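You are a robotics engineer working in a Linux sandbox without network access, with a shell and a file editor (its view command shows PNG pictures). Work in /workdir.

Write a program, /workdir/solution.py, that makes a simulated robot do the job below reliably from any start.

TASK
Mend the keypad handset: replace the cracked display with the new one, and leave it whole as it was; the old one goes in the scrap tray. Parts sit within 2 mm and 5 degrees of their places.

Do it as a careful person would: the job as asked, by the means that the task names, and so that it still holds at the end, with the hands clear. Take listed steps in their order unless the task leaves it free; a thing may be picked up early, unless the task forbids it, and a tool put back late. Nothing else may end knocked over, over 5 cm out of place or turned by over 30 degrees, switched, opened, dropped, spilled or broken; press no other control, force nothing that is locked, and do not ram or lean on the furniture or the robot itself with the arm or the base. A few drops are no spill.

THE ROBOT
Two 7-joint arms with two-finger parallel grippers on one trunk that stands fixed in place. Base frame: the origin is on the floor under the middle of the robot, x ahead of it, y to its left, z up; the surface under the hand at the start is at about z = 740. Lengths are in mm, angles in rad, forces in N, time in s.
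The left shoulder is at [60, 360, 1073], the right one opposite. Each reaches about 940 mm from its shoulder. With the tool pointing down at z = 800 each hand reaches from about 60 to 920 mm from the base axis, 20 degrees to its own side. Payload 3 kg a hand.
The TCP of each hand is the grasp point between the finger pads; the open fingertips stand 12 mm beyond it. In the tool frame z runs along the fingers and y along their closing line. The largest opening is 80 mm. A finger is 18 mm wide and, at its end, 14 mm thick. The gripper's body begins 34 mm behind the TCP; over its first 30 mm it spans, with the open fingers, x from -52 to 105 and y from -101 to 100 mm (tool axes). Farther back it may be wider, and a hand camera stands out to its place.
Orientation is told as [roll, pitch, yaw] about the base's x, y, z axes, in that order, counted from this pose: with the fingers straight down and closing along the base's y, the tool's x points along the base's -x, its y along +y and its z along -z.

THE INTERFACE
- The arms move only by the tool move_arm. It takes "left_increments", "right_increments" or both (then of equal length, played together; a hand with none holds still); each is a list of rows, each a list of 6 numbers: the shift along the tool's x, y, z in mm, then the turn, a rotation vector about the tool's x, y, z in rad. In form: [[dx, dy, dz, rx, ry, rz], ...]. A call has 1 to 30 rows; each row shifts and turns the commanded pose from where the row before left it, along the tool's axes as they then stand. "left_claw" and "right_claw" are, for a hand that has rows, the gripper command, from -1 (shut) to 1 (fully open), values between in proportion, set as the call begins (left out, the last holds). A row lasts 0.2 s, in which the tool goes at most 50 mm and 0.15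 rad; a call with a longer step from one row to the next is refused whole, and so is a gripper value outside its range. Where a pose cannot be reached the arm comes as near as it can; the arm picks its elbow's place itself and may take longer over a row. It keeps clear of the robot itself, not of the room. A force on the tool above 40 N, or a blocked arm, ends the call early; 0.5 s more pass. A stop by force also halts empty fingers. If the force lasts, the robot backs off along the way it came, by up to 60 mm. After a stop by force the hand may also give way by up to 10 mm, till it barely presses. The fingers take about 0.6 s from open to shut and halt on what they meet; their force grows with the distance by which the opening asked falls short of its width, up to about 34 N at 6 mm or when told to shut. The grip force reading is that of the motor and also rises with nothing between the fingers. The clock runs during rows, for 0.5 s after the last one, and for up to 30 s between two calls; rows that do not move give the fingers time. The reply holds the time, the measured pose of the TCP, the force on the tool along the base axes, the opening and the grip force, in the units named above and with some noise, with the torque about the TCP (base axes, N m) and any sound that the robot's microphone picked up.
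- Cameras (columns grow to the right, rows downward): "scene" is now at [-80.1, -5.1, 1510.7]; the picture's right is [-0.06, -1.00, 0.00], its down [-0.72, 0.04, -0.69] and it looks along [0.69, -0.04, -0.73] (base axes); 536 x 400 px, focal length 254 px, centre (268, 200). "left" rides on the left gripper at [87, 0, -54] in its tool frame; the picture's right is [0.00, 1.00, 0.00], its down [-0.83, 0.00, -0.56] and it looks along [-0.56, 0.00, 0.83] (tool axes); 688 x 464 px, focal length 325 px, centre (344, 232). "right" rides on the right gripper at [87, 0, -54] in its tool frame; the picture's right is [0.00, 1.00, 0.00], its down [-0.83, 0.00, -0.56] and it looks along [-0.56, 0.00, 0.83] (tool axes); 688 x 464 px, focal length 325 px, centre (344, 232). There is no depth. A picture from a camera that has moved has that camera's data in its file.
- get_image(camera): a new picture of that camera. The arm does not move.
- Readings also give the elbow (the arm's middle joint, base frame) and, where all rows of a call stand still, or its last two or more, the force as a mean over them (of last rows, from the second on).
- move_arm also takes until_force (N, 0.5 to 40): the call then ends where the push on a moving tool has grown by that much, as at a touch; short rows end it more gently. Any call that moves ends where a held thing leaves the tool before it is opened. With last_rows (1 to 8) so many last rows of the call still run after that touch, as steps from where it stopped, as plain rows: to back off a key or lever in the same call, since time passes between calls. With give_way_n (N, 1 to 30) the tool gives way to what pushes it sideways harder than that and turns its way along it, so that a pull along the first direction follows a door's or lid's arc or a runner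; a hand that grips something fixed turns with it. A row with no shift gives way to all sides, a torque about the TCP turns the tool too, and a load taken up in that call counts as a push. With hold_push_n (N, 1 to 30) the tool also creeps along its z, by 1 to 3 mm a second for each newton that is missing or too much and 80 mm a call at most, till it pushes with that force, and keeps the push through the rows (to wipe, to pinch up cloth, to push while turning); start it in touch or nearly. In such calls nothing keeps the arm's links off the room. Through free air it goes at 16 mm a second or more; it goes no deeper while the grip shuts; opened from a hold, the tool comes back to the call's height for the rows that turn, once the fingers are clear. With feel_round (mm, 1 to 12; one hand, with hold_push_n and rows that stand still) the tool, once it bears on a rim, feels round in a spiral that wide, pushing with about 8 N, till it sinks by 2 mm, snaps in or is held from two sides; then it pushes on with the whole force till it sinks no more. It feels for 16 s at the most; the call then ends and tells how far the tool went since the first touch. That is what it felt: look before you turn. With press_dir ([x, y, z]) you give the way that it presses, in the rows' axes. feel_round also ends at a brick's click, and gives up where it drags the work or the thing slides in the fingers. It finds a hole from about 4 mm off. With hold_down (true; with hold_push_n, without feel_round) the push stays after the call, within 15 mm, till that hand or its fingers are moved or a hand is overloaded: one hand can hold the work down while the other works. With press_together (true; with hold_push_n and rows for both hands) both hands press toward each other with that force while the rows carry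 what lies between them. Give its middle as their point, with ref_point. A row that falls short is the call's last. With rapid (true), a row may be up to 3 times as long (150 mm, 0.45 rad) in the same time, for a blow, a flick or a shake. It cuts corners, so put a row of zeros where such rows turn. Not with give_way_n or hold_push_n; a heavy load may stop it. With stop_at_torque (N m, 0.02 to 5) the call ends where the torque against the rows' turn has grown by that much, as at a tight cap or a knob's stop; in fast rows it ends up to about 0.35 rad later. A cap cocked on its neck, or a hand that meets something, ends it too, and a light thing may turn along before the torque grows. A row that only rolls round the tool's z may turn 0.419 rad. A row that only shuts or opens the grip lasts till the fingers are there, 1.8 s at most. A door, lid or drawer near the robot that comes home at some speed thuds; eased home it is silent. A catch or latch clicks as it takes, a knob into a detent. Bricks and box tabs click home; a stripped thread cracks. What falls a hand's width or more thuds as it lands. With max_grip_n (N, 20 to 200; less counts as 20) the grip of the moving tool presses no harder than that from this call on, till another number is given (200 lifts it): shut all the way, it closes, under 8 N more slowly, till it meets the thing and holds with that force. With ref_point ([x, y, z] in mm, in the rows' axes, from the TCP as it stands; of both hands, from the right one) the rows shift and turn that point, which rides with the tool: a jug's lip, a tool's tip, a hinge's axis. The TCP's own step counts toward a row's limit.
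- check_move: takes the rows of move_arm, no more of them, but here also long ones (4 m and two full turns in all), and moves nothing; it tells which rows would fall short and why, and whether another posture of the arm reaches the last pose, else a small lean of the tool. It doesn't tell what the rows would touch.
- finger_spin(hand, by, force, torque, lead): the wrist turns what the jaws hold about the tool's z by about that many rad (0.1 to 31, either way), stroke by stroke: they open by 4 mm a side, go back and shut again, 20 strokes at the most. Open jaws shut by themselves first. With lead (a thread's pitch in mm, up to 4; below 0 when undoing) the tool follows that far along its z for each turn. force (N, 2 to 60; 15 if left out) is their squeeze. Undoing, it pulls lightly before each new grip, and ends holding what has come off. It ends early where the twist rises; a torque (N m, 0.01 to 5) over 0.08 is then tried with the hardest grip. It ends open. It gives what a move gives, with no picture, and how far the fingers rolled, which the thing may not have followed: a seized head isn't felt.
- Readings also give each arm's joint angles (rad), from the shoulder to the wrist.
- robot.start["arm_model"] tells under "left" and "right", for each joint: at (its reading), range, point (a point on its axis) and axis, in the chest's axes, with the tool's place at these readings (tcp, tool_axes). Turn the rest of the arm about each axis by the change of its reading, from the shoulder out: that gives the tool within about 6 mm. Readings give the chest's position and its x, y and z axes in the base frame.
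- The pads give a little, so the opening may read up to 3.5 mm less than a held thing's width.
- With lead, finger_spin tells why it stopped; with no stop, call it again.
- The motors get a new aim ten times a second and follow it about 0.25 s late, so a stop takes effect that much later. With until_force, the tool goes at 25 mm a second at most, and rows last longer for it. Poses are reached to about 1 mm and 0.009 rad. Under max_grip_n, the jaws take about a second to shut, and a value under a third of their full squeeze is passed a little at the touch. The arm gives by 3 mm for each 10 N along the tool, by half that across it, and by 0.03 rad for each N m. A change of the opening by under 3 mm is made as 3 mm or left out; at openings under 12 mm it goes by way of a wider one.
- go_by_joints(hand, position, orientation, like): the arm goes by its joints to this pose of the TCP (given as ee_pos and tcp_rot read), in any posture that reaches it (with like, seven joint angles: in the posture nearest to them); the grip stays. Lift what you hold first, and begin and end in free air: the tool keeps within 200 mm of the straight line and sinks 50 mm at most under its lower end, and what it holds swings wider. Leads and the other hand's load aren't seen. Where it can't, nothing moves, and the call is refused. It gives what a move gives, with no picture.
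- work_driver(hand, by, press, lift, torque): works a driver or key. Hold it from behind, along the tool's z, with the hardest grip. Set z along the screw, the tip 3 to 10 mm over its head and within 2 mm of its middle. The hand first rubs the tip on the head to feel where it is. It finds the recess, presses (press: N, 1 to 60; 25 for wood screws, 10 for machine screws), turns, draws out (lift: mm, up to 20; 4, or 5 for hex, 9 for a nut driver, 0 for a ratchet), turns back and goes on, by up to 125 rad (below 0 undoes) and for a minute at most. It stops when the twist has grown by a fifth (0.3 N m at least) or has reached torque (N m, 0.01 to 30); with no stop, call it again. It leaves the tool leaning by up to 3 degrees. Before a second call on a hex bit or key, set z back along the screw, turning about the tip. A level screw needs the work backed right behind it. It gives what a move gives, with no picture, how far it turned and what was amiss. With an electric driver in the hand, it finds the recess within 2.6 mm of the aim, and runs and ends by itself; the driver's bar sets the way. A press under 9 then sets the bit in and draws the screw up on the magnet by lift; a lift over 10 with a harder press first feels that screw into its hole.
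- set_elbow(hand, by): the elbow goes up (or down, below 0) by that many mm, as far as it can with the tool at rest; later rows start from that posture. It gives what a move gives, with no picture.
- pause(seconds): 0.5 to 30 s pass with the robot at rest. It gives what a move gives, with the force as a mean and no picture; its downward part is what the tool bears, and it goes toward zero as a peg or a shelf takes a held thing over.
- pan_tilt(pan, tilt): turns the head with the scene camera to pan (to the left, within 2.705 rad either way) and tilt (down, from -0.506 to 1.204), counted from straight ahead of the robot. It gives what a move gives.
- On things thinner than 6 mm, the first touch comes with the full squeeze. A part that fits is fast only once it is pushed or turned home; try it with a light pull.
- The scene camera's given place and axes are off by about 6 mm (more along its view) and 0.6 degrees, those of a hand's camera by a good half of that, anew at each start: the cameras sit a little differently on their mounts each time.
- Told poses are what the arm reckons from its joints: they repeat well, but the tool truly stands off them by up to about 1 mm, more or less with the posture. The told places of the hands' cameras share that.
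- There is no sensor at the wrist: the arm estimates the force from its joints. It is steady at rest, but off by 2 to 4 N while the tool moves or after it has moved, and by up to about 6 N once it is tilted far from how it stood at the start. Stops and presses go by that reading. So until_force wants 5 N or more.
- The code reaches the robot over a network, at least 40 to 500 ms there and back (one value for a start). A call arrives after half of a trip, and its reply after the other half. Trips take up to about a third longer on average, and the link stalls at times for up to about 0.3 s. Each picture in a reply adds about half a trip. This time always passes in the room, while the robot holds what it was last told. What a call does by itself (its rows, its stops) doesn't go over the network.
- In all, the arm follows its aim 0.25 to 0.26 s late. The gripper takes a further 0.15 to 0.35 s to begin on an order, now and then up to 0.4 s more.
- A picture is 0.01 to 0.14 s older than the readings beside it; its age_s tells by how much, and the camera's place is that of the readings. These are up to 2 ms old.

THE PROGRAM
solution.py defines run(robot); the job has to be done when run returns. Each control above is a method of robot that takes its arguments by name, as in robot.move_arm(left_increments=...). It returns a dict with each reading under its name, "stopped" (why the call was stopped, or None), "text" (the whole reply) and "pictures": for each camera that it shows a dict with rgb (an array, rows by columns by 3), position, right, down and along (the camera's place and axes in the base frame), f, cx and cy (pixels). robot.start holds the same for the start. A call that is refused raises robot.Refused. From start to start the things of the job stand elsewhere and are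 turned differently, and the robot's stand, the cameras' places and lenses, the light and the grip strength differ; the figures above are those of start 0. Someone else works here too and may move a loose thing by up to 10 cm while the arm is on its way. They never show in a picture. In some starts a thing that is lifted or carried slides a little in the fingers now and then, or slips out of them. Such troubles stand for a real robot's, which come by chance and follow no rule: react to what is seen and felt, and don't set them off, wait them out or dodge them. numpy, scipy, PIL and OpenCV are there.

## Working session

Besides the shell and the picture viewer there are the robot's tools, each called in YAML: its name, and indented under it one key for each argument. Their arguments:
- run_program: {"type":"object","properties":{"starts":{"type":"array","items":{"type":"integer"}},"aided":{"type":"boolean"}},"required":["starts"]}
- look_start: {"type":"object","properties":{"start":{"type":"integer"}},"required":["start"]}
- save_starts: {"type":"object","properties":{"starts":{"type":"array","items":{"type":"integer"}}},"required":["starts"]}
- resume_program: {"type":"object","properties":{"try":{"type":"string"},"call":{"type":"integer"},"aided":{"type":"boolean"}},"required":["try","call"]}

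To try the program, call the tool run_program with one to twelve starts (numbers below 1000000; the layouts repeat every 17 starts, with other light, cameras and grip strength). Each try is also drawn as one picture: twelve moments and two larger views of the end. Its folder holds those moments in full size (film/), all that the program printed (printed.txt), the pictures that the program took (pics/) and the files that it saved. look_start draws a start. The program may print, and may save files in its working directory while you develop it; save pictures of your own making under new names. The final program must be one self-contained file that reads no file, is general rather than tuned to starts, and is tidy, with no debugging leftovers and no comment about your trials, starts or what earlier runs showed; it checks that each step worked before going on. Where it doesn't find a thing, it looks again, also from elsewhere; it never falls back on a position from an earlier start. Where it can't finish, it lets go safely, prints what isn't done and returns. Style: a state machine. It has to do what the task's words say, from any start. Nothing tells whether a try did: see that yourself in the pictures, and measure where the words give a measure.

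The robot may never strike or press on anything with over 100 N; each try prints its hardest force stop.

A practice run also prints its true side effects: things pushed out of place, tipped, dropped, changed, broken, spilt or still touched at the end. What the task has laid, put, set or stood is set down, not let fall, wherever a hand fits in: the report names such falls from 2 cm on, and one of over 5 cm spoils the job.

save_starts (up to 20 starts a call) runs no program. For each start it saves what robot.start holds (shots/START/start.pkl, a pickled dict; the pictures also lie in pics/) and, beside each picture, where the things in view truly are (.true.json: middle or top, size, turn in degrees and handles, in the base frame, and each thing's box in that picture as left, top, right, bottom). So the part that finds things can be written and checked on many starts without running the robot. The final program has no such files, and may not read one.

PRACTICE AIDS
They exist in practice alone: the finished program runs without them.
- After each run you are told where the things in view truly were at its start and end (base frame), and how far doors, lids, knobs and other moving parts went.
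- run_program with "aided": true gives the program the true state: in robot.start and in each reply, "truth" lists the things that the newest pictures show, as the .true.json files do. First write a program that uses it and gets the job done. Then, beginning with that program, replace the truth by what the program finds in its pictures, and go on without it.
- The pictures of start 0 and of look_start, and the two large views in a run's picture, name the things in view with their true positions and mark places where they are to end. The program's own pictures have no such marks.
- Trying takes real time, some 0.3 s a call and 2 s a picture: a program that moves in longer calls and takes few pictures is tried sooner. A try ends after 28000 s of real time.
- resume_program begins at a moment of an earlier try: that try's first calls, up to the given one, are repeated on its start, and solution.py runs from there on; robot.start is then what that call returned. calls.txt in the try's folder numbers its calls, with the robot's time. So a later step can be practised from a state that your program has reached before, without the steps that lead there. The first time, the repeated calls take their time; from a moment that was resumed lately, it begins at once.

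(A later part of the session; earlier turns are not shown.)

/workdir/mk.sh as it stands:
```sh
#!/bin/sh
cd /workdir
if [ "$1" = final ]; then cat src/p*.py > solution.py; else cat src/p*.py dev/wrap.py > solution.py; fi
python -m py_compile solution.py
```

```bash
cd /workdir; cat src/p6_job.py
```

```text
# ----------------------------------------------------------- the state machine

TABLE, SCRAP, SEAT = 'onto the table', 'into the scrap tray', 'into the handset'
TRAVEL_Z = TABLE_Z + 80
HOVER = 32.0
CARRY_STEP = 14.0
PRESS_MOST = 36.0
TRIES_PER_STEP = 14


class Job:
    """Each state is a method that does one thing, checks it, and returns the next state."""

    def __init__(self, robot):
        self.robot = robot
        self.hands = [Hand(robot, 'left'), Hand(robot, 'right')]
        self.hand = self.hands[0]
        self.bench = bench = Bench()
        self.steps = [(bench.cover, TABLE), (bench.keypad, TABLE), (bench.frame, TABLE), (bench.old, SCRAP)]
        self.steps += [(part, SEAT) for part in bench.stack]
        self.tries = 0
        self.misfits = 0
        self.misses = 0
        self.drags = 0
        self.landings = 0
        self.reopenings = 0
        self.grip = None        # the grip in use
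        self.held = None        # the held part's pose in the hand's axes
        self.pressed = self.snapped = False
        self.in_doubt = False   # whether the parts in the handset may have been disturbed
        self.trouble = None

    def run(self):
        state = self.survey
        while state:
            try:
                state = state()
            except self.robot.Refused as refusal:
                state = None if state == self.give_up else self.fail(f'a move was refused ({refusal})')

    @property
    def part(self):
        return self.steps[0][0]

    @property
    def destination(self):
        return self.steps[0][1]

    # ---- looking

    def use(self, hand):
        """Make this the working hand, with the other one out of its way."""
        for other in self.hands:
            if other is not hand and norm((other.aim - other.home)[:3, 3]) > 10:
                other.travel(other.home, TRAVEL_Z + 60, FULL_OPENING)
        self.hand = hand

    def look_at(self, point, height, heading=0.0):
        """A view of a point from the nearer side, by the working hand if it reaches."""
        pose = level(np.array([*point[:2], TABLE_Z + height]), heading) @ frame((-0.55 * (height - 70), 0, 0))
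        pose[0, 3] = min(pose[0, 3], self.bench.fixture.pose[0, 3] + 10 if self.bench.fixture.pose is not None else 560)
        hand = self.hand
        if hand.stretch(pose) > STRETCH_EASY:
            hand = min(self.hands, key=lambda h: h.stretch(pose))
        way = (pose[:3, 3] - hand.shoulder) * [1, 1, 0]
        pose = nudged(pose, -way / norm(way) * np.clip(hand.stretch(pose) - STRETCH_EASY, 0, 100))
        self.use(hand)
        hand.travel(pose, TRAVEL_Z, FULL_OPENING)
        return hand.look()

    def is_it(self, thing, view, fit):
        """Whether a fit is this thing and not its twin or a picture of it."""
        if not fit.good or tilt_of(fit.pose) > 1.0 or not -6 < fit.pose[2, 3] - TABLE_Z < 50:
            return False
        if not isinstance(thing, Part):
            return view.colour_share(thing.model, fit.pose) > 0.4
        return thing.cracked is None or view.shows_cracks(fit.pose) == thing.cracked

    def spot(self, thing, view, centre=None, radius=130.0):
        """Look for a thing in one view: where it was, then round about.  Note its pose if it is found."""
        loose = isinstance(thing, Part)
        fits = []
        if thing.pose is not None:
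            fits.append(view.track(thing.model, thing.pose, AT_REST if loose else FLAT))
        if radius and not (fits and fits[0].match > 0.72 and self.is_it(thing, view, fits[0])):
            centre = thing.pose[:3, 3] if centre is None else centre
            if loose:
                fits += [view.track(thing.model, fit.pose, TUMBLED) for fit in fits]
            for height in (3, 26) if loose else (0,):
                fits += view.search(thing.model, (*centre[:2], TABLE_Z + height), radius, TUMBLED if loose else FLAT)
        fits = [fit for fit in fits if self.is_it(thing, view, fit)]
        if fits:
            best = best_of(fits)
            thing.pose = view.refine(thing.model, best.pose, best.pose, TUMBLED, (2, 1.5)).pose if loose else best.pose
        return bool(fits)

    def hunt(self, thing, centre):
        """Look for a thing from several places, ever farther from the centre."""
        for shift, height, heading in (((0, 0), 140, 0), ((0, 0), 130, 0.6), ((0, 0), 130, -0.6), ((-30, 0), 220, 0),
                                       ((0, 150), 170, 0), ((0, -150), 170, 0), ((-130, 0), 170, 0),
                                       ((-100, 250), 220, 0), ((-100, -250), 220, 0)):
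            point = np.asarray(centre)[:2] + shift
            if self.spot(thing, self.look_at(point, height, heading), point, 1.2 * height):
                return True
        return False

    def refit_fixture(self, view):
        """Take the fixture's pose from this view, so that parts are measured against it in one picture."""
        bench = self.bench
        bare = not any(bench.at_seat(part) and part is not self.part for part in (bench.frame, bench.cover))
        fit = view.track(BARE_FIXTURE if bare and self.part.model is DISPLAY else FIXTURE, bench.fixture.pose,
                         (1.5, 1.5, 0.8, 0.005, 0.005, 0.008))
        if fit.match > 0.5 and fit.sight > 0.3:
            bench.fixture.pose = fit.pose

    def measure_frame(self, view):
        """Note where the frame lies within the play of its seat, under the keypad too."""
        bench = self.bench
        if bench.at_seat(bench.keypad):
            view = view.behind(carry(bench.keypad.pose, KEYPAD.corners))
        fit = view.track(FRAME, bench.seat(bench.frame) @ bench.frame_offset, IN_PLAY)
        if fit.match > 0.55:
            offset = np.linalg.inv(bench.seat(bench.frame)) @ fit.pose
            bench.frame_offset = level((0, offset[1, 3], 0), yaw_of(offset))

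    def notice_changes(self, view):
        """Find again any loose thing that should be in plain sight and is not where it was."""
        for thing in self.bench.others(self.part):
            if thing is self.bench.fixture or thing in self.bench.parts and self.bench.at_seat(thing):
                continue
            if view.index(view.project(carry(thing.pose, thing.model.corners)))[1].all():
                self.spot(thing, view)

    def see_held(self):
        """Measure the held part's pose in the hand; give the view of what lies behind it, or None if it is gone."""
        if self.hand.gap < self.grip.width - 7:
            return None
        view = self.hand.look()
        hand, model = self.hand.pose_in(view), self.part.model
        fit = view.track(model, hand @ self.held, IN_HAND)
        if fit.match < 0.7:
            fit = best_of([fit, view.track(model, hand @ self.held, np.multiply(IN_HAND, 2.5))])
        if fit.good:
            self.held = np.linalg.inv(hand) @ fit.pose
        self.part.pose = hand @ self.held
        return view.behind(carry(self.part.pose, model.corners * [1.03, 1.05, 1]))

    # ---- handling

    def goal(self):
        """Where the present step wants its part; None where any free place will do."""
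        if self.destination == SEAT:
            return self.bench.seat(self.part)
        return self.bench.tray_place() if self.destination == SCRAP else None

    def holds_others(self):
        """Whether the present part goes in on top of others that were put in before."""
        return self.destination == SEAT and self.part is not self.bench.new

    def hand_for(self, place):
        """The hand's pose that has the held part at this place."""
        return place @ np.linalg.inv(self.held)

    def grip_serves(self):
        """Whether the part can be put at its goal as it is held now."""
        goal = self.goal()
        pose = self.hand_for(goal)
        return strain(self.hand, pose) < math.inf and suits(self.bench, self.part, pose, goal, self.grip.width)

    def over(self, pose, height):
        """This hand pose, at the height where the lowest of part and fingertips is at the given height."""
        points = np.vstack([carry(self.held, self.part.model.corners), hand_points(self.grip.width)])
        return raised(pose, height - carry(pose, points)[:, 2].min())

    def bring(self, pose):
        """Carry the part, low and slowly, to above this hand pose; tell whether it is still held."""
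        hand = self.hand
        height = self.bench.carry_height(self.part, hand.aim[:3, 3], pose[:3, 3])
        start = self.over(hand.aim, height)
        if start[2, 3] > hand.aim[2, 3] + 1 and not hand.move(start, 6):
            return False
        return hand.move(self.over(pose, height), CARRY_STEP, rest=2)

    def let_go(self):
        """Ease the fingers off the part, so that they do not flick it, then open and lift them."""
        self.part.pose = self.hand.pose @ self.held
        self.hand.set_opening(max(self.grip.width, self.hand.gap) + 1)
        self.hand.set_opening(self.hand.gap + 8)
        self.held = None
        self.hand.move(self.hand.aim @ frame(UP * 10), 4)
        self.hand.move(raised(self.hand.aim, HOVER - 10), 12, rest=2)

    def lower(self, pose):
        """Lower the part toward this hand pose until it bears on something; tell whether it is still held."""
        if self.hand.move(raised(pose, 6), 4, until_force=2 * TOUCH_FORCE):
            self.hand.touch(UP * -12)
        return self.hand.gap > self.grip.width - 7

    def fail(self, trouble):
        self.trouble = trouble
        return self.give_up

    # ---- states

    def survey(self):
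        """Calibrate both cameras and find handset, tray and parts board."""
        bench, views = self.bench, []
        for hand in self.hands:
            picture = self.robot.start['pictures'][hand.side]
            for height in (120, 170, 220):
                if hand.calibrate(picture):
                    break
                self.use(hand)
                hand.travel(level((470, hand.home[1, 3] / 2, TABLE_Z + height)), TRAVEL_Z, FULL_OPENING)
                picture = hand.picture()
            views.append(hand.view_of(picture))
        for thing, height in ((bench.cover, 29), (bench.tray, 0), (bench.board, 0)):
            further = (self.look_at((x, y), 240) for x in (650, 520) for y in (0, 230, -230))
            for view in itertools.chain(views, further):
                fits = [fit for fit in view.search(thing.model, (680, 0, TABLE_Z + height), 480, FLAT)
                        if self.is_it(thing, view, fit)]
                if fits:
                    thing.pose = fits[0].pose
                    break
            else:
                return self.fail(f'the {thing.name} is nowhere to be seen')
        return self.measure_fixture

    def measure_fixture(self):
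        """Look at the handset from near by and note where its parts and the new display are."""
        bench = self.bench
        self.hand = min(self.hands, key=lambda hand: hand.stretch(bench.cover.pose))
        for height in (130, 105, 160):
            view = self.look_at(bench.cover.pose[:3, 3], height)
            if not self.spot(bench.cover, view):
                continue
            fit = view.track(FIXTURE, bench.cover.pose @ frame(UP * -29), (1, 1, 1, 0.01, 0.01, 0.01))
            if fit.good:
                bench.fixture.pose = fit.pose
                for part in (bench.keypad, bench.frame, bench.old):
                    part.pose = bench.seat(part)
                bench.new.pose = raised(bench.board.pose, PEDESTAL_TOP)
                return self.choose_grip
        return self.fail('the fixture is not to be seen round the handset')

    def next_step(self):
        self.steps.pop(0)
        return self.begin_step if self.steps else self.finish

    def begin_step(self):
        self.tries = self.misfits = self.misses = self.drags = 0
        self.pressed = self.snapped = self.in_doubt = False
        return self.find

    def find(self):
        """Find the part of the present step: where it was last, else farther afield."""
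        part = self.part
        if self.destination == SCRAP and self.tries == 0:
            tray = self.bench.tray
            if not self.spot(tray, self.look_at(tray.pose[:3, 3], 200)) and not self.hunt(tray, tray.pose[:3, 3]):
                return self.fail('the scrap tray is nowhere to be seen')
        if self.bench.at_seat(part) and self.tries == 0:
            return self.choose_grip
        if self.hunt(part, part.pose[:3, 3]):
            return self.judge
        return self.fail(f'the {part.name} is nowhere to be seen')

    def choose_grip(self):
        """Go above the part, look again, and plan the grip anew until plan and hand agree."""
        part, bench = self.part, self.bench
        self.tries += 1
        if self.tries > TRIES_PER_STEP:
            return self.fail(f'the {part.name} would not go {self.destination}')
        for looks in range(4):
            self.grip = self.best_grip()
            if self.grip is None:
                return self.drag
            above = raised(self.grip.pose, HOVER)
            there = (self.grip.hand is self.hand and norm(turn_between(self.hand.aim, above)) < 0.12
                     and norm((self.hand.aim - above)[:3, 3]) < 10)
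            if looks and there:
                break
            self.use(self.grip.hand)
            self.hand.travel(above, TRAVEL_Z, self.grip.opening)
            if looks < 3:
                view = self.hand.look()
                if bench.on_fixture(part):
                    self.refit_fixture(view)
                if not self.spot(part, view):
                    return self.find
                self.notice_changes(view)
        return self.grasp

    def best_grip(self):
        """The grip to use; None where the part had better be drawn into the open first."""
        part, bench = self.part, self.bench
        grip = plan_grip(bench, part, self.hands, self.goal(), self.hand)
        on_table = carry(part.pose, part.model.corners)[:, 2].min() < TABLE_Z + 12
        if on_table and self.drags < 3 and not bench.in_tray(part):
            return grip if grip and tilt_of(part.pose) < 0.25 and self.misses < 2 else None
        return grip or plan_grip(bench, part, self.hands, self.goal(), self.hand, -1.5)

    def drag(self):
        """Draw the part into the open with the shut fingertips on its top."""
        self.drags += 1
        self.misses = 0
        plan = plan_drag(self.bench, self.part, self.hands)
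        if plan is None:
            return self.fail(f'the {self.part.name} is out of reach')
        hand, pose, shift = plan
        self.use(hand)
        hand.travel(raised(pose, HOVER), TRAVEL_Z, 0)
        hand.set_opening(0)
        hand.move(raised(pose, 16), 8, rest=2)
        if hand.touch(UP * -22):
            hand.move(nudged(hand.aim, shift), 2.5, hold_push_n=6)
        hand.move(raised(hand.aim, HOVER), 6)
        return self.find

    def grasp(self):
        """Go down round the part, shut the fingers and draw it off its seat."""
        hand, grip, part = self.hand, self.grip, self.part
        self.misses += 1
        hand.set_opening(grip.opening)
        hand.move(raised(grip.pose, HOVER - 12), 10)
        if not (hand.move(raised(grip.pose, 2), 4, until_force=2 * TOUCH_FORCE)
                and hand.settle(grip.pose, 2, (1.0, 0.6, 0.5))):
            hand.move(raised(hand.aim, HOVER), 10)
            return self.find
        hand.set_opening(0)
        self.held = np.linalg.inv(hand.pose) @ part.pose
        if not grip.width - 3.5 < hand.gap < grip.width + 2:
            self.let_go()
            return self.find
        hand.move(raised(hand.aim, 9), 1.5)
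        self.pressed = self.snapped = False
        self.misses = 0
        return self.route

    def route(self):
        """Take the part to its goal if this grip serves for that, else by way of the table."""
        if self.see_held() is None:
            return self.lost
        if self.destination == SCRAP and self.grip_serves():
            return self.scrap
        if self.destination == SEAT and self.grip_serves() and not self.in_doubt:
            return self.carry_in
        return self.lay_down

    def lay_down(self):
        """Set the part on a free place of the table, turned the way it is wanted."""
        goal, hand = self.goal(), self.hand
        taker = hand if goal is None else min(self.hands, key=lambda h: h.stretch(goal))
        for _ in range(3):
            place = self.bench.free_place(self.part, (hand, taker), goal)
            if place is None:
                return self.fail(f'there is no free place for the {self.part.name}')
            pose = self.laying_pose(place)
            if not self.bring(pose) or (view := self.see_held()) is None:
                return self.lost
            self.notice_changes(view)
            if overlap(carry(raised(pose, 3), np.vstack([hand_points(self.grip.width + 16), carry(
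                    self.held, self.part.model.corners)])), self.bench.solids(self.part)[1:]) < -3:
                break
        if not self.lower(self.laying_pose(place)):
            return self.lost
        self.let_go()
        return self.check

    def laying_pose(self, place):
        """The hand's pose that lays the part at this place, as flat and as straight as the wrist allows."""
        roll, pitch, yaw = Rotation.from_matrix(self.hand_for(place)[:3, :3]).as_euler('xyz')
        if abs(yaw) > 1.3:
            yaw = math.copysign(1.3, yaw if abs(yaw) < 2.6 else -yaw_of(self.hand.aim) or 1)
        axes = Rotation.from_euler('xyz', (np.clip(roll, -0.15, 0.15), np.clip(pitch, -0.25, 0.35), yaw)).as_matrix()
        return self.over(frame(place[:3, 3] - axes @ self.held[:3, 3], axes), place[2, 3])

    def scrap(self):
        """Set the old display down in the middle of the tray."""
        tray = self.bench.tray
        for _ in range(3):
            place = self.bench.tray_place()
            pose = self.laying_pose(place)
            if strain(self.hand, pose) == math.inf:
                return self.lay_down
            if not self.bring(pose) or (view := self.see_held()) is None:
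                return self.lost
            self.notice_changes(view)
            if view.colour_share(TRAY, tray.pose) < 0.85 and not self.spot(tray, view):
                return self.lay_down
            if norm((tray.pose - place)[:2, 3]) < 8:
                break
        if not self.lower(self.laying_pose(self.bench.tray_place())):
            return self.lost
        self.let_go()
        return self.check

    def carry_in(self):
        """Carry the part to above its seat."""
        self.landings = 0
        return self.line_up if self.bring(self.hand_for(self.goal())) else self.lost

    def line_up(self):
        """Look at part and handset together, and correct the hand until the part hangs right over its guides."""
        part = self.part
        for _ in range(4):
            if (view := self.see_held()) is None:
                return self.lost
            self.refit_fixture(view)
            if not self.grip_serves():
                return self.lay_down
            aside, above, _ = self.bench.seat_error(part)
            if aside < 0.6 and above < part.lead_in + 1.5:
                break
            if not self.hand.settle(raised(self.hand_for(self.goal()), part.lead_in), 4):
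                return self.lost
        return self.lower_in

    def lower_in(self):
        """Lower the part until it bears, and rub it in; let go if it lies in its guides, else line it up anew."""
        hand, part = self.hand, self.part
        self.landings += 1
        for rubbed in (False, True):
            if rubbed:
                hand.rub()
            hand.touch(UP * -(part.lead_in + 6))
            if (view := self.see_held()) is None:
                return self.lost
            self.refit_fixture(view)
            aside, above, _ = self.bench.seat_error(part)
            if aside < part.play and above < (2.2 if part.press_at is not None or rubbed and aside < 0.5 else 0.7):
                self.let_go()
                return self.check
            if aside > 2:
                break
        if self.landings == 3 and above < 2.5:
            self.let_go()
            return self.check
        hand.move(raised(hand.aim, part.lead_in), 2, rest=1)
        if self.landings < 3:
            return self.line_up
        self.in_doubt = self.holds_others()
        return self.lay_down

    def press(self):
        """Push a part home with the shut fingertips, keeping the push upright, until it snaps."""
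        hand, part = self.hand, self.part
        top = self.bench.seat(part) @ frame((part.press_at, 0, part.model.size[2] + TIP))
        hand.travel(raised(top, 14), TRAVEL_Z, 0)
        hand.set_opening(0)
        hand.move(raised(top, 6), 4, rest=3)
        idle = hand.force
        hand.heard_snap = False
        hand.touch(UP * -9)
        start = hand.aim
        for _ in range(16):
            push = hand.force - idle
            if hand.heard_snap or push[2] > PRESS_MOST - 4:
                break
            hand.move(nudged(hand.aim, (*np.clip(0.12 * push[:2], -1, 1), -1.5)), 1, rest=2, loaded=True)
        self.pressed, self.snapped = True, hand.heard_snap
        hand.move(start, 3, loaded=True)
        hand.move(raised(top, HOVER - 4), 8, rest=2, **hand.claw(64))
        return self.check

    def lost(self):
        """The part has left the fingers, or the move was stopped: get clear and look for it."""
        hand = self.hand
        if hand.gap > self.grip.width - 7:
            self.tries += 1
            hand.move(raised(hand.aim, 8), 4)
            return self.route if self.tries <= TRIES_PER_STEP else self.fail(f'the {self.part.name} is blocked')
        print(f'The {self.part.name} slipped out of the fingers.')
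        self.part.pose = hand.pose @ self.held
        self.part.pose[2, 3] = TABLE_Z
        self.held = None
        self.in_doubt |= self.holds_others() and gaps(self.part.pose[:3, 3], self.bench.fixture) < 80
        hand.move(raised(hand.aim, 25), 12)
        return self.find

    def check(self):
        """Look at the part that was just let go or pressed."""
        part, bench = self.part, self.bench
        view = self.hand.look()
        if bench.on_fixture(part):
            self.refit_fixture(view)
        if not self.spot(part, view):
            return self.find
        if bench.at_seat(part) and (part is bench.keypad or part is bench.frame and bench.is_home(part)):
            self.measure_frame(view)
        return self.judge

    def judge(self):
        """Decide from where the part was seen whether the step is done."""
        part, bench = self.part, self.bench
        if self.destination == TABLE:
            clear = min(gaps(carry(part.pose, part.model.corners), thing).min() for thing in bench.others(part)) > 15
            return self.next_step if clear and part.pose[2, 3] < TABLE_Z + 3 else self.choose_grip
        if self.destination == SCRAP:
            return self.next_step if bench.in_tray(part) else self.choose_grip
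        if not bench.at_seat(part):
            return self.inspect if self.in_doubt and not bench.on_fixture(part) else self.choose_grip
        aside, above, _ = bench.seat_error(part)
        if bench.is_home(part) and (part.press_at is None or self.snapped or self.pressed and above < 0.45):
            return self.next_step
        if part.press_at is not None and aside < part.play and above < 3.2 and not self.pressed:
            return self.press
        self.misfits += 1
        self.in_doubt |= self.holds_others() and self.misfits % 2 == 0
        return self.choose_grip

    def inspect(self):
        """See whether the part put in before this one still lies as it should; if not, go back to its step."""
        bench = self.bench
        below = bench.stack[bench.stack.index(self.part) - 1]
        self.in_doubt = False
        view = self.look_at(bench.fixture.pose[:3, 3], 95)
        self.refit_fixture(view)
        if self.spot(below, view) and bench.at_seat(below):
            if below is not bench.new:
                self.measure_frame(view)
            if bench.is_home(below):
                return self.choose_grip
        self.reopenings += 1
        if self.reopenings > 5:
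            return self.fail(f'the {below.name} does not stay in its seat')
        self.steps.insert(0, (below, SEAT))
        return self.begin_step

    def finish(self):
        self.withdraw()
        print('The new display is in, the handset is shut, and the cracked display lies in the scrap tray.')

    def give_up(self):
        """Set down whatever is held, get clear, and tell what is left undone."""
        print(f'Stopped because {self.trouble}. Not done: '
              + '; '.join(f'{part.name} {destination}' for part, destination in self.steps) + '.')
        if self.held is not None:
            self.hand.touch(UP * (TABLE_Z + TIP - 3 - self.hand.aim[2, 3]))
            self.let_go()
        self.withdraw()

    def withdraw(self):
        for hand in sorted(self.hands, key=lambda h: h is not self.hand):
            hand.travel(hand.home, TRAVEL_Z + 60, FULL_OPENING)


def run(robot):
    Job(robot).run()
```

```bash
cd /workdir; ./mk.sh; cat dev/wrap.py; cat st.py; ls
```

```text
# ---------------- development wrapper
import pickle, time as _time, traceback
_LOG=None; _N=[0]; _T={}
def _log(*a): print(*a,file=_LOG,flush=True)
def _ps(T): return '[%.2f %.2f %.2f | %.1f %.1f %.1f]'%(*T[:3,3],*np.degrees(Rotation.from_matrix(T[:3,:3]).as_euler('xyz')))
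class _R:
    def __init__(s,r): s.r=r; s.start=r.start; s.Refused=r.Refused; s.truth(r.start)
    def truth(s,r):
        for t in r.get('truth',[]):
            if 'centre' in t and t['name']!='leaflet':
                v=(t['centre'],t['yaw']+90,t['tilt'])
                if _T.get(t['name'])!=v: _log('        TRUTH',t['name'],*v)
                _T[t['name']]=v
    def move_arm(s,**k):
        r=s.r.move_arm(**k); sd='left' if 'left_increments' in k else 'right'
        h=[l for l in r['text'].splitlines() if l.startswith('heard')]
        _log('      mv',sd[0],len(k[sd+'_increments']),{a:round(b,2) for a,b in k.items() if 'incr' not in a} or '','t',r['time'],r[sd+'_ee_pos'],np.degrees(r[sd+'_tcp_rot']).round(1),'F',r[sd+'_contact_force'],'gap',r[sd+'_finger_gap'],(r['stopped'] or '')[:75],*h)
        return r
    def get_image(s,**k):
        r=s.r.get_image(**k); _N[0]+=1; _log('    pic',_N[0],k['camera']); s.truth(r); return r
def _wrap(cls,name,after=None,before=None):
    f=getattr(cls,name)
    def g(self,*a,**k):
        if before: before(self,*a)
        r=f(self,*a,**k)
        if after: after(self,r,*a)
        return r
    setattr(cls,name,g)
for _n in 'survey measure_fixture next_step find choose_grip grasp route lay_down scrap carry_in line_up lower_in press lost check judge finish give_up'.split()+[n for n in ('drag','turn_over','inspect') if hasattr(Job,n)]:
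    _wrap(Job,_n,before=lambda s,n=_n:_log('STATE',n,s.steps and s.part.name,s.steps and s.destination,'tries',s.tries,'mis',s.misfits,'cpu %.0f'%_time.process_time()))
_F=[]
_wrap(View,'track',after=lambda s,r,*a:_F.append(r))
def _best():
    b=max(_F,key=lambda f:f.match*f.sight**.5) if _F else None; n=len(_F); _F.clear()
    return 'm%.2f s%.2f n%d'%(b.match,b.sight,n) if b else ''
def _rel(s,t):
    return ('rel '+_ps(np.linalg.inv(s.bench.seat(t))@t.pose)+' err %.2f %.2f %.2f'%s.bench.seat_error(t)) if isinstance(t,Part) and s.bench.fixture.pose is not None and t.pose is not None and norm((t.pose-s.bench.seat(t))[:3,3])<25 else ''
_wrap(Job,'spot',before=lambda s,*a:_F.clear(),after=lambda s,r,t,*a:_log('    spot',t.name,r,_ps(t.pose) if t.pose is not None else None,_best(),_rel(s,t)))
_wrap(Job,'refit_fixture',before=lambda s,*a:_F.clear(),after=lambda s,r,*a:_log('    fixture',_ps(s.bench.fixture.pose),_best(),_rel(s,s.part) if s.held is not None else ''))
_wrap(Job,'see_held',before=lambda s,*a:_F.clear(),after=lambda s,r,*a:_log('    held',r is not None,_ps(s.held),_best()))
_wrap(Job,'measure_frame',before=lambda s,*a:_F.clear(),after=lambda s,r,*a:_log('    frame',r,_best(),_rel(s,s.bench.frame)))
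def _keep(s,v,p): pickle.dump(dict(jpg=cv2.imencode('.png',np.asarray(p['rgb'])[...,::-1])[1],f=p['f'],cx=p['cx'],cy=p['cy'],camera=v.camera,hidden=cv2.imencode('.png',v.hidden)[1],truth=dict(_T)),open('v%03d.pkl'%_N[0],'wb'))
_wrap(Hand,'view_of',after=_keep)
_pg=plan_grip
def plan_grip(*a):
    g=_pg(*a); _log('    grip',g and (g.hand.side,_ps(g.pose),g.width,g.opening,round(g.cost,1),round(g.hand.stretch(g.pose)))); return g
def run(robot):
    global _LOG; _LOG=open('log.txt','w')
    try: Job(_R(robot)).run()
    except Exception: _log(traceback.format_exc()); raise
# short summary of runs: python st.py 012
import sys,glob,re
for d in sorted(sum((glob.glob(f'/workdir/runs/{r}_start*') for r in sys.argv[1:]),[]),key=lambda d:(d.split('/')[-1][:3],int(d.split('start')[-1]))):
    try: L=open(d+'/log.txt').read().splitlines()
    except Exception: print(d,'no log'); continue
    out=[]; last=None
    ab=dict(survey='',measure_fixture='',next_step='',find='f',choose_grip='c',grasp='G',route='',lay_down='T',scrap='S',carry_in='',line_up='l',lower_in='v',press='P',lost='!LOST',check='',judge='',finish=' DONE',give_up=' GIVEUP')
    for l in L:
        if l.startswith('STATE'):
            cur=l; w=l.split(); key=re.sub(r' tries.*','',' '.join(w[2:]))
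            if key!=last and w[1]!='finish':
                out.append(' | '+{'front':'cov','keypad':'key','display':'frm','cracked':'old','new':'new'}.get(w[2],w[2])+':'); last=key
            out.append(ab.get(w[1],'<'+w[1]+'>'))
        elif 'spot' in l and ' False' in l: out.append('?')
        elif '      mv' in l and l.split()[2]=='24' and '{' not in l and 'lower_in' in cur: out.append('r')
        elif 'Traceback' in l: out.append(' CRASH')
    t=[re.search(r' t ([\d.]+)',l).group(1) for l in L if '      mv' in l]
    print(d.split('/')[-1],'t',t[-1] if t else 0,''.join(out))
__pycache__
ba.pkl
ba.py
c1.py
c2.py
c3.py
c4.py
dev
dv.py
held.py
lg.sh
m0.npy
m1.npy
mk.sh
mont.py
pics
rel.py
runs
shots
solution.py
src
st.py
start0
sv.py
t1.py
t2.py
t3.py
t4.py
t5.py
t6.py
t7.py
tr.py
```

run_program:
  starts: [13,15,16,31,19,20,22,23]

```text
start 13: the program ran to its end; ended at 358 s after 237 calls; force stops 0; side effects: none; picture: runs/015_start13/film.png
truly, at the start (base frame, mm): new display middle [613.0, -128.0, 756.0], turned -68.0 degrees; keypad middle [688.0, 15.0, 776.0], turned -90.0 degrees; phone body middle [714.0, 15.0, 767.0], turned -90.0 degrees; display frame middle [714.0, 15.0, 772.0], turned -90.0 degrees; front cover middle [714.0, 15.0, 773.0], turned -90.0 degrees; cracked display middle [738.0, 15.0, 771.0], turned -90.0 degrees; scrap tray top [699.0, 285.0, 744.0], turned -90.0 degrees; scrap tray middle [699.0, 285.0, 753.0], turned -90.0 degrees; red parts board middle [613.0, -128.0, 747.0], turned -68.0 degrees; leaflet middle [963.0, 67.0, 873.0], turned -71.0 degrees
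truly, at the end (base frame, mm): new display middle [738.0, 15.0, 771.0], turned -90.0 degrees; keypad middle [688.0, 14.0, 776.0], turned -89.0 degrees; phone body middle [714.0, 15.0, 767.0], turned -90.0 degrees; display frame middle [714.0, 15.0, 772.0], turned -89.0 degrees; front cover middle [714.0, 15.0, 773.0], turned -90.0 degrees; cracked display middle [701.0, 287.0, 746.0], turned -90.0 degrees; scrap tray top [699.0, 285.0, 744.0], turned -90.0 degrees
The new display is in, the handset is shut, and the cracked display lies in the scrap tray.

start 15: the program ran to its end; ended at 429 s after 281 calls; force stops 0; side effects: none; picture: runs/015_start15/film.png
truly, at the start (base frame, mm): new display middle [627.0, -232.0, 756.0], turned -59.0 degrees; keypad middle [738.0, -85.0, 776.0], turned -90.0 degrees; phone body middle [764.0, -85.0, 767.0], turned -90.0 degrees; display frame middle [764.0, -85.0, 772.0], turned -90.0 degrees; front cover middle [764.0, -85.0, 773.0], turned -90.0 degrees; cracked display middle [788.0, -85.0, 771.0], turned -90.0 degrees; scrap tray top [749.0, 185.0, 744.0], turned -90.0 degrees; red parts board middle [627.0, -232.0, 747.0], turned -59.0 degrees; scrap tray middle [749.0, 185.0, 753.0], turned -90.0 degrees
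truly, at the end (base frame, mm): new display middle [788.0, -85.0, 771.0], turned -90.0 degrees; keypad middle [738.0, -85.0, 776.0], turned -90.0 degrees; phone body middle [764.0, -85.0, 767.0], turned -90.0 degrees; front cover middle [764.0, -85.0, 773.0], turned -90.0 degrees; cracked display middle [750.0, 185.0, 746.0], turned -90.0 degrees; scrap tray top [749.0, 185.0, 744.0], turned -90.0 degrees; red parts board middle [627.0, -232.0, 747.0], turned -59.0 degrees
The new display is in, the handset is shut, and the cracked display lies in the scrap tray.

start 16: the program ran to its end; ended at 411 s after 271 calls; force stops 0; side effects: none; picture: runs/015_start16/film.png
truly, at the start (base frame, mm): new display middle [802.0, -144.0, 756.0], turned -72.0 degrees; keypad middle [738.0, 65.0, 776.0], turned -90.0 degrees; phone body middle [764.0, 65.0, 767.0], turned -90.0 degrees; display frame middle [764.0, 65.0, 772.0], turned -90.0 degrees; front cover middle [764.0, 65.0, 773.0], turned -90.0 degrees; cracked display middle [788.0, 65.0, 771.0], turned -90.0 degrees; scrap tray top [749.0, 335.0, 744.0], turned -90.0 degrees; red parts board middle [802.0, -144.0, 747.0], turned -72.0 degrees; scrap tray middle [749.0, 335.0, 753.0], turned -90.0 degrees
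truly, at the end (base frame, mm): new display middle [788.0, 65.0, 771.0], turned -90.0 degrees; keypad middle [738.0, 65.0, 776.0], turned -90.0 degrees; phone body middle [764.0, 65.0, 767.0], turned -90.0 degrees; display frame middle [764.0, 65.0, 772.0], turned -90.0 degrees; front cover middle [764.0, 65.0, 773.0], turned -90.0 degrees; cracked display middle [750.0, 333.0, 746.0], turned -90.0 degrees; scrap tray top [750.0, 332.0, 744.0], turned -90.0 degrees
The new display is in, the handset is shut, and the cracked display lies in the scrap tray.

start 31: the program ran to its end; ended at 430 s after 275 calls; force stops 0; side effects: none; picture: runs/015_start31/film.png
truly, at the start (base frame, mm): new display middle [813.0, -255.0, 756.0], turned -112.0 degrees; keypad middle [738.0, -85.0, 776.0], turned -90.0 degrees; phone body middle [764.0, -85.0, 767.0], turned -90.0 degrees; display frame middle [764.0, -85.0, 772.0], turned -90.0 degrees; front cover middle [764.0, -85.0, 773.0], turned -90.0 degrees; cracked display middle [788.0, -85.0, 771.0], turned -90.0 degrees; scrap tray top [749.0, 185.0, 744.0], turned -90.0 degrees; scrap tray middle [749.0, 185.0, 753.0], turned -90.0 degrees
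truly, at the end (base frame, mm): keypad middle [738.0, -86.0, 776.0], turned -90.0 degrees; phone body middle [764.0, -85.0, 767.0], turned -90.0 degrees; front cover middle [764.0, -85.0, 773.0], turned -89.0 degrees; cracked display middle [750.0, 185.0, 746.0], turned -90.0 degrees; scrap tray top [749.0, 185.0, 744.0], turned -90.0 degrees
The new display is in, the handset is shut, and the cracked display lies in the scrap tray.

start 19: the program ran to its end; ended at 423 s after 254 calls; force stops 0; side effects: none; picture: runs/015_start19/film.png
truly, at the start (base frame, mm): new display middle [728.0, -208.0, 756.0], turned -110.0 degrees; keypad middle [688.0, -35.0, 776.0], turned -90.0 degrees; phone body middle [714.0, -35.0, 767.0], turned -90.0 degrees; display frame middle [714.0, -35.0, 772.0], turned -90.0 degrees; front cover middle [714.0, -35.0, 773.0], turned -90.0 degrees; cracked display middle [738.0, -35.0, 771.0], turned -90.0 degrees; scrap tray top [699.0, 235.0, 744.0], turned -90.0 degrees; scrap tray middle [699.0, 235.0, 753.0], turned -90.0 degrees; red parts board middle [728.0, -208.0, 747.0], turned -110.0 degrees
truly, at the end (base frame, mm): new display middle [738.0, -35.0, 771.0], turned -90.0 degrees; keypad middle [688.0, -35.0, 776.0], turned -90.0 degrees; phone body middle [714.0, -35.0, 767.0], turned -90.0 degrees; display frame middle [714.0, -35.0, 772.0], turned -90.0 degrees; front cover middle [714.0, -35.0, 773.0], turned -90.0 degrees; cracked display middle [701.0, 235.0, 746.0], turned -90.0 degrees; scrap tray top [699.0, 235.0, 744.0], turned -90.0 degrees
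The keypad slipped out of the fingers.
The new display is in, the handset is shut, and the cracked display lies in the scrap tray.

start 20: the program ran to its end; ended at 317 s after 221 calls; force stops 0; side effects: none; picture: runs/015_start20/film.png
truly, at the start (base frame, mm): new display middle [534.0, -171.0, 756.0], turned -72.0 degrees; keypad middle [638.0, 15.0, 776.0], turned -90.0 degrees; phone body middle [664.0, 15.0, 767.0], turned -90.0 degrees; display frame middle [664.0, 15.0, 772.0], turned -90.0 degrees; front cover middle [664.0, 15.0, 773.0], turned -90.0 degrees; cracked display middle [688.0, 15.0, 771.0], turned -90.0 degrees; scrap tray top [649.0, 285.0, 744.0], turned -90.0 degrees; red parts board middle [534.0, -171.0, 747.0], turned -72.0 degrees; scrap tray middle [649.0, 285.0, 753.0], turned -90.0 degrees; leaflet middle [883.0, 33.0, 873.0], turned -86.0 degrees
truly, at the end (base frame, mm): new display middle [688.0, 15.0, 771.0], turned -90.0 degrees; keypad middle [638.0, 14.0, 776.0], turned -89.0 degrees; phone body middle [664.0, 15.0, 767.0], turned -90.0 degrees; display frame middle [664.0, 15.0, 772.0], turned -89.0 degrees; front cover middle [664.0, 15.0, 773.0], turned -90.0 degrees; cracked display middle [652.0, 285.0, 746.0], turned -90.0 degrees; scrap tray top [649.0, 285.0, 744.0], turned -90.0 degrees; scrap tray middle [649.0, 285.0, 753.0], turned -90.0 degrees; red parts board middle [534.0, -171.0, 747.0], turned -72.0 degrees
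The new display is in, the handset is shut, and the cracked display lies in the scrap tray.

start 22: the program ran to its end; ended at 388 s after 246 calls; force stops 0; side effects: none; picture: runs/015_start22/film.png
truly, at the start (base frame, mm): new display middle [641.0, -189.0, 756.0], turned -88.0 degrees; keypad middle [688.0, 15.0, 776.0], turned -90.0 degrees; phone body middle [714.0, 15.0, 767.0], turned -90.0 degrees; display frame middle [714.0, 15.0, 772.0], turned -90.0 degrees; front cover middle [714.0, 15.0, 773.0], turned -90.0 degrees; cracked display middle [738.0, 15.0, 771.0], turned -90.0 degrees; scrap tray top [699.0, 285.0, 744.0], turned -90.0 degrees; red parts board middle [641.0, -189.0, 747.0], turned -88.0 degrees; scrap tray middle [699.0, 285.0, 753.0], turned -90.0 degrees
truly, at the end (base frame, mm): new display middle [738.0, 15.0, 771.0], turned -90.0 degrees; keypad middle [688.0, 15.0, 776.0], turned -91.0 degrees; phone body middle [714.0, 15.0, 767.0], turned -90.0 degrees; display frame middle [714.0, 15.0, 772.0], turned -91.0 degrees; front cover middle [714.0, 15.0, 773.0], turned -91.0 degrees; cracked display middle [700.0, 284.0, 746.0], turned -90.0 degrees; scrap tray top [699.0, 285.0, 744.0], turned -90.0 degrees
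The new display is in, the handset is shut, and the cracked display lies in the scrap tray.

start 23: the program ran to its end; ended at 406 s after 277 calls; force stops 0; side effects: none; picture: runs/015_start23/film.png
truly, at the start (base frame, mm): new display middle [676.0, -303.0, 756.0], turned -122.0 degrees; keypad middle [738.0, -85.0, 776.0], turned -90.0 degrees; phone body middle [764.0, -85.0, 767.0], turned -90.0 degrees; display frame middle [764.0, -85.0, 772.0], turned -90.0 degrees; front cover middle [764.0, -85.0, 773.0], turned -90.0 degrees; cracked display middle [788.0, -85.0, 771.0], turned -90.0 degrees; scrap tray top [749.0, 185.0, 744.0], turned -90.0 degrees; red parts board middle [676.0, -303.0, 747.0], turned -122.0 degrees; scrap tray middle [749.0, 185.0, 753.0], turned -90.0 degrees; leaflet middle [983.0, -154.0, 873.0], turned -92.0 degrees
truly, at the end (base frame, mm): new display middle [788.0, -85.0, 771.0], turned -90.0 degrees; keypad middle [738.0, -85.0, 776.0], turned -90.0 degrees; phone body middle [764.0, -85.0, 767.0], turned -90.0 degrees; display frame middle [764.0, -85.0, 772.0], turned -90.0 degrees; front cover middle [764.0, -85.0, 773.0], turned -89.0 degrees; cracked display middle [752.0, 185.0, 746.0], turned -90.0 degrees; scrap tray top [749.0, 185.0, 744.0], turned -90.0 degrees
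The new display is in, the handset is shut, and the cracked display lies in the scrap tray.
```

```bash
cd /workdir; python st.py 015; grep -n "tray\|STATE" runs/015_start16/log.txt | head -80; cat runs/015_start16/printed.txt
```

```text
015_start13 t 357.4  | cov:cGT | key:fcGT | frm:fcGT | old:fcGS | new:fcGlvrlvr | frm:fcGlvP | key:fcGlv | cov:fcGlvP DONE
015_start15 t 429.0  | cov:cGT | key:fcGT | frm:fcGT | old:fcGTcGS | new:fcGlvrlvrlvr | frm:fcGlvP | key:fcGlv | cov:fcGlvP DONE
015_start16 t 411.2  | cov:cGT | key:fcGT | frm:fcGT | old:fcGS | new:fcGTcGlv | frm:fcGlvP | key:fcGlv | cov:fcGlvP DONE
015_start19 t 423.2  | cov:cGT | key:fcGT!LOSTfcGT | frm:fcGT | old:fcGTcGS | new:fcGlv | frm:fcGlvP | key:fcGlv | cov:fcGlvP DONE
015_start20 t 316.8  | cov:cGT | key:fcGT | frm:fcGT | old:fcGS | new:fcGlv | frm:fcGlvP | key:fcGlv | cov:fcGlvP DONE
015_start22 t 388.0  | cov:cGT | key:fcGT | frm:fcGT | old:fcGS | new:fcGlvrlvr | frm:fcGlvP | key:fcGlv | cov:fcGlvP DONE
015_start23 t 405.6  | cov:cGT | key:fcGT | frm:fcGT | old:fcGTcGS | new:fcGlv | frm:fcGlvP | key:fcGlvr | cov:fcGlvP DONE
015_start31 t 430.2  | cov:cGT | key:fcGT | frm:fcGT | old:fcGTcGS | new:fcGlv | frm:fcGlvP | key:fcGlv | cov:fcGlvrP DONE
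1:STATE survey front cover onto the table tries 0 mis 0 cpu 0
2:STATE measure_fixture front cover onto the table tries 0 mis 0 cpu 3
7:STATE choose_grip front cover onto the table tries 0 mis 0 cpu 3
15:STATE grasp front cover onto the table tries 1 mis 0 cpu 4
22:STATE route front cover onto the table tries 1 mis 0 cpu 4
25:STATE lay_down front cover onto the table tries 1 mis 0 cpu 4
36:STATE check front cover onto the table tries 1 mis 0 cpu 4
39:STATE judge front cover onto the table tries 1 mis 0 cpu 4
40:STATE next_step front cover onto the table tries 1 mis 0 cpu 4
41:STATE find keypad onto the table tries 0 mis 0 cpu 4
42:STATE choose_grip keypad onto the table tries 0 mis 0 cpu 4
50:STATE grasp keypad onto the table tries 1 mis 0 cpu 5
59:STATE route keypad onto the table tries 1 mis 0 cpu 5
62:STATE lay_down keypad onto the table tries 1 mis 0 cpu 5
72:STATE check keypad onto the table tries 1 mis 0 cpu 5
75:STATE judge keypad onto the table tries 1 mis 0 cpu 5
76:STATE next_step keypad onto the table tries 1 mis 0 cpu 5
77:STATE find display frame onto the table tries 0 mis 0 cpu 5
78:STATE choose_grip display frame onto the table tries 0 mis 0 cpu 5
87:STATE grasp display frame onto the table tries 1 mis 0 cpu 5
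94:STATE route display frame onto the table tries 1 mis 0 cpu 5
97:STATE lay_down display frame onto the table tries 1 mis 0 cpu 6
107:STATE check display frame onto the table tries 1 mis 0 cpu 6
110:STATE judge display frame onto the table tries 1 mis 0 cpu 6
111:STATE next_step display frame onto the table tries 1 mis 0 cpu 6
112:STATE find cracked display into the scrap tray tries 0 mis 0 cpu 6
116:    spot scrap tray True [749.58 334.48 737.96 | 0.1 3.0 -0.0] m1.00 s1.00 n1 
117:STATE choose_grip cracked display into the scrap tray tries 0 mis 0 cpu 6
125:STATE grasp cracked display into the scrap tray tries 1 mis 0 cpu 7
132:STATE route cracked display into the scrap tray tries 1 mis 0 cpu 7
135:STATE scrap cracked display into the scrap tray tries 1 mis 0 cpu 7
145:STATE check cracked display into the scrap tray tries 1 mis 0 cpu 7
148:STATE judge cracked display into the scrap tray tries 1 mis 0 cpu 7
149:STATE next_step cracked display into the scrap tray tries 1 mis 0 cpu 7
150:STATE find new display into the handset tries 0 mis 0 cpu 7
156:STATE judge new display into the handset tries 0 mis 0 cpu 8
157:STATE choose_grip new display into the handset tries 0 mis 0 cpu 8
164:STATE grasp new display into the handset tries 1 mis 0 cpu 10
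171:STATE route new display into the handset tries 1 mis 0 cpu 10
174:STATE lay_down new display into the handset tries 1 mis 0 cpu 11
185:STATE check new display into the handset tries 1 mis 0 cpu 11
188:STATE judge new display into the handset tries 1 mis 0 cpu 11
189:STATE choose_grip new display into the handset tries 1 mis 0 cpu 11
198:STATE grasp new display into the handset tries 2 mis 0 cpu 11
205:STATE route new display into the handset tries 2 mis 0 cpu 11
208:STATE carry_in new display into the handset tries 2 mis 0 cpu 12
211:STATE line_up new display into the handset tries 2 mis 0 cpu 12
240:STATE lower_in new display into the handset tries 2 mis 0 cpu 13
249:STATE check new display into the handset tries 2 mis 0 cpu 13
253:STATE judge new display into the handset tries 2 mis 0 cpu 14
254:STATE next_step new display into the handset tries 2 mis 0 cpu 14
255:STATE find display frame into the handset tries 0 mis 0 cpu 14
260:STATE judge display frame into the handset tries 0 mis 0 cpu 14
261:STATE choose_grip display frame into the handset tries 0 mis 0 cpu 14
268:STATE grasp display frame into the handset tries 1 mis 0 cpu 14
275:STATE route display frame into the handset tries 1 mis 0 cpu 14
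278:STATE carry_in display frame into the handset tries 1 mis 0 cpu 14
281:STATE line_up display frame into the handset tries 1 mis 0 cpu 14
290:STATE lower_in display frame into the handset tries 1 mis 0 cpu 15
299:STATE check display frame into the handset tries 1 mis 0 cpu 15
303:STATE judge display frame into the handset tries 1 mis 0 cpu 16
304:STATE press display frame into the handset tries 1 mis 0 cpu 16
317:STATE check display frame into the handset tries 1 mis 0 cpu 16
322:STATE judge display frame into the handset tries 1 mis 0 cpu 16
323:STATE next_step display frame into the handset tries 1 mis 0 cpu 16
324:STATE find keypad into the handset tries 0 mis 0 cpu 16
329:STATE judge keypad into the handset tries 0 mis 0 cpu 16
330:STATE choose_grip keypad into the handset tries 0 mis 0 cpu 16
337:STATE grasp keypad into the handset tries 1 mis 0 cpu 17
344:STATE route keypad into the handset tries 1 mis 0 cpu 17
347:STATE carry_in keypad into the handset tries 1 mis 0 cpu 17
350:STATE line_up keypad into the handset tries 1 mis 0 cpu 17
362:STATE lower_in keypad into the handset tries 1 mis 0 cpu 17
371:STATE check keypad into the handset tries 1 mis 0 cpu 18
376:STATE judge keypad into the handset tries 1 mis 0 cpu 18
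377:STATE next_step keypad into the handset tries 1 mis 0 cpu 18
378:STATE find front cover into the handset tries 0 mis 0 cpu 18
382:STATE judge front cover into the handset tries 0 mis 0 cpu 18
383:STATE choose_grip front cover into the handset tries 0 mis 0 cpu 18
390:STATE grasp front cover into the handset tries 1 mis 0 cpu 18
The new display is in, the handset is shut, and the cracked display lies in the scrap tray.
```

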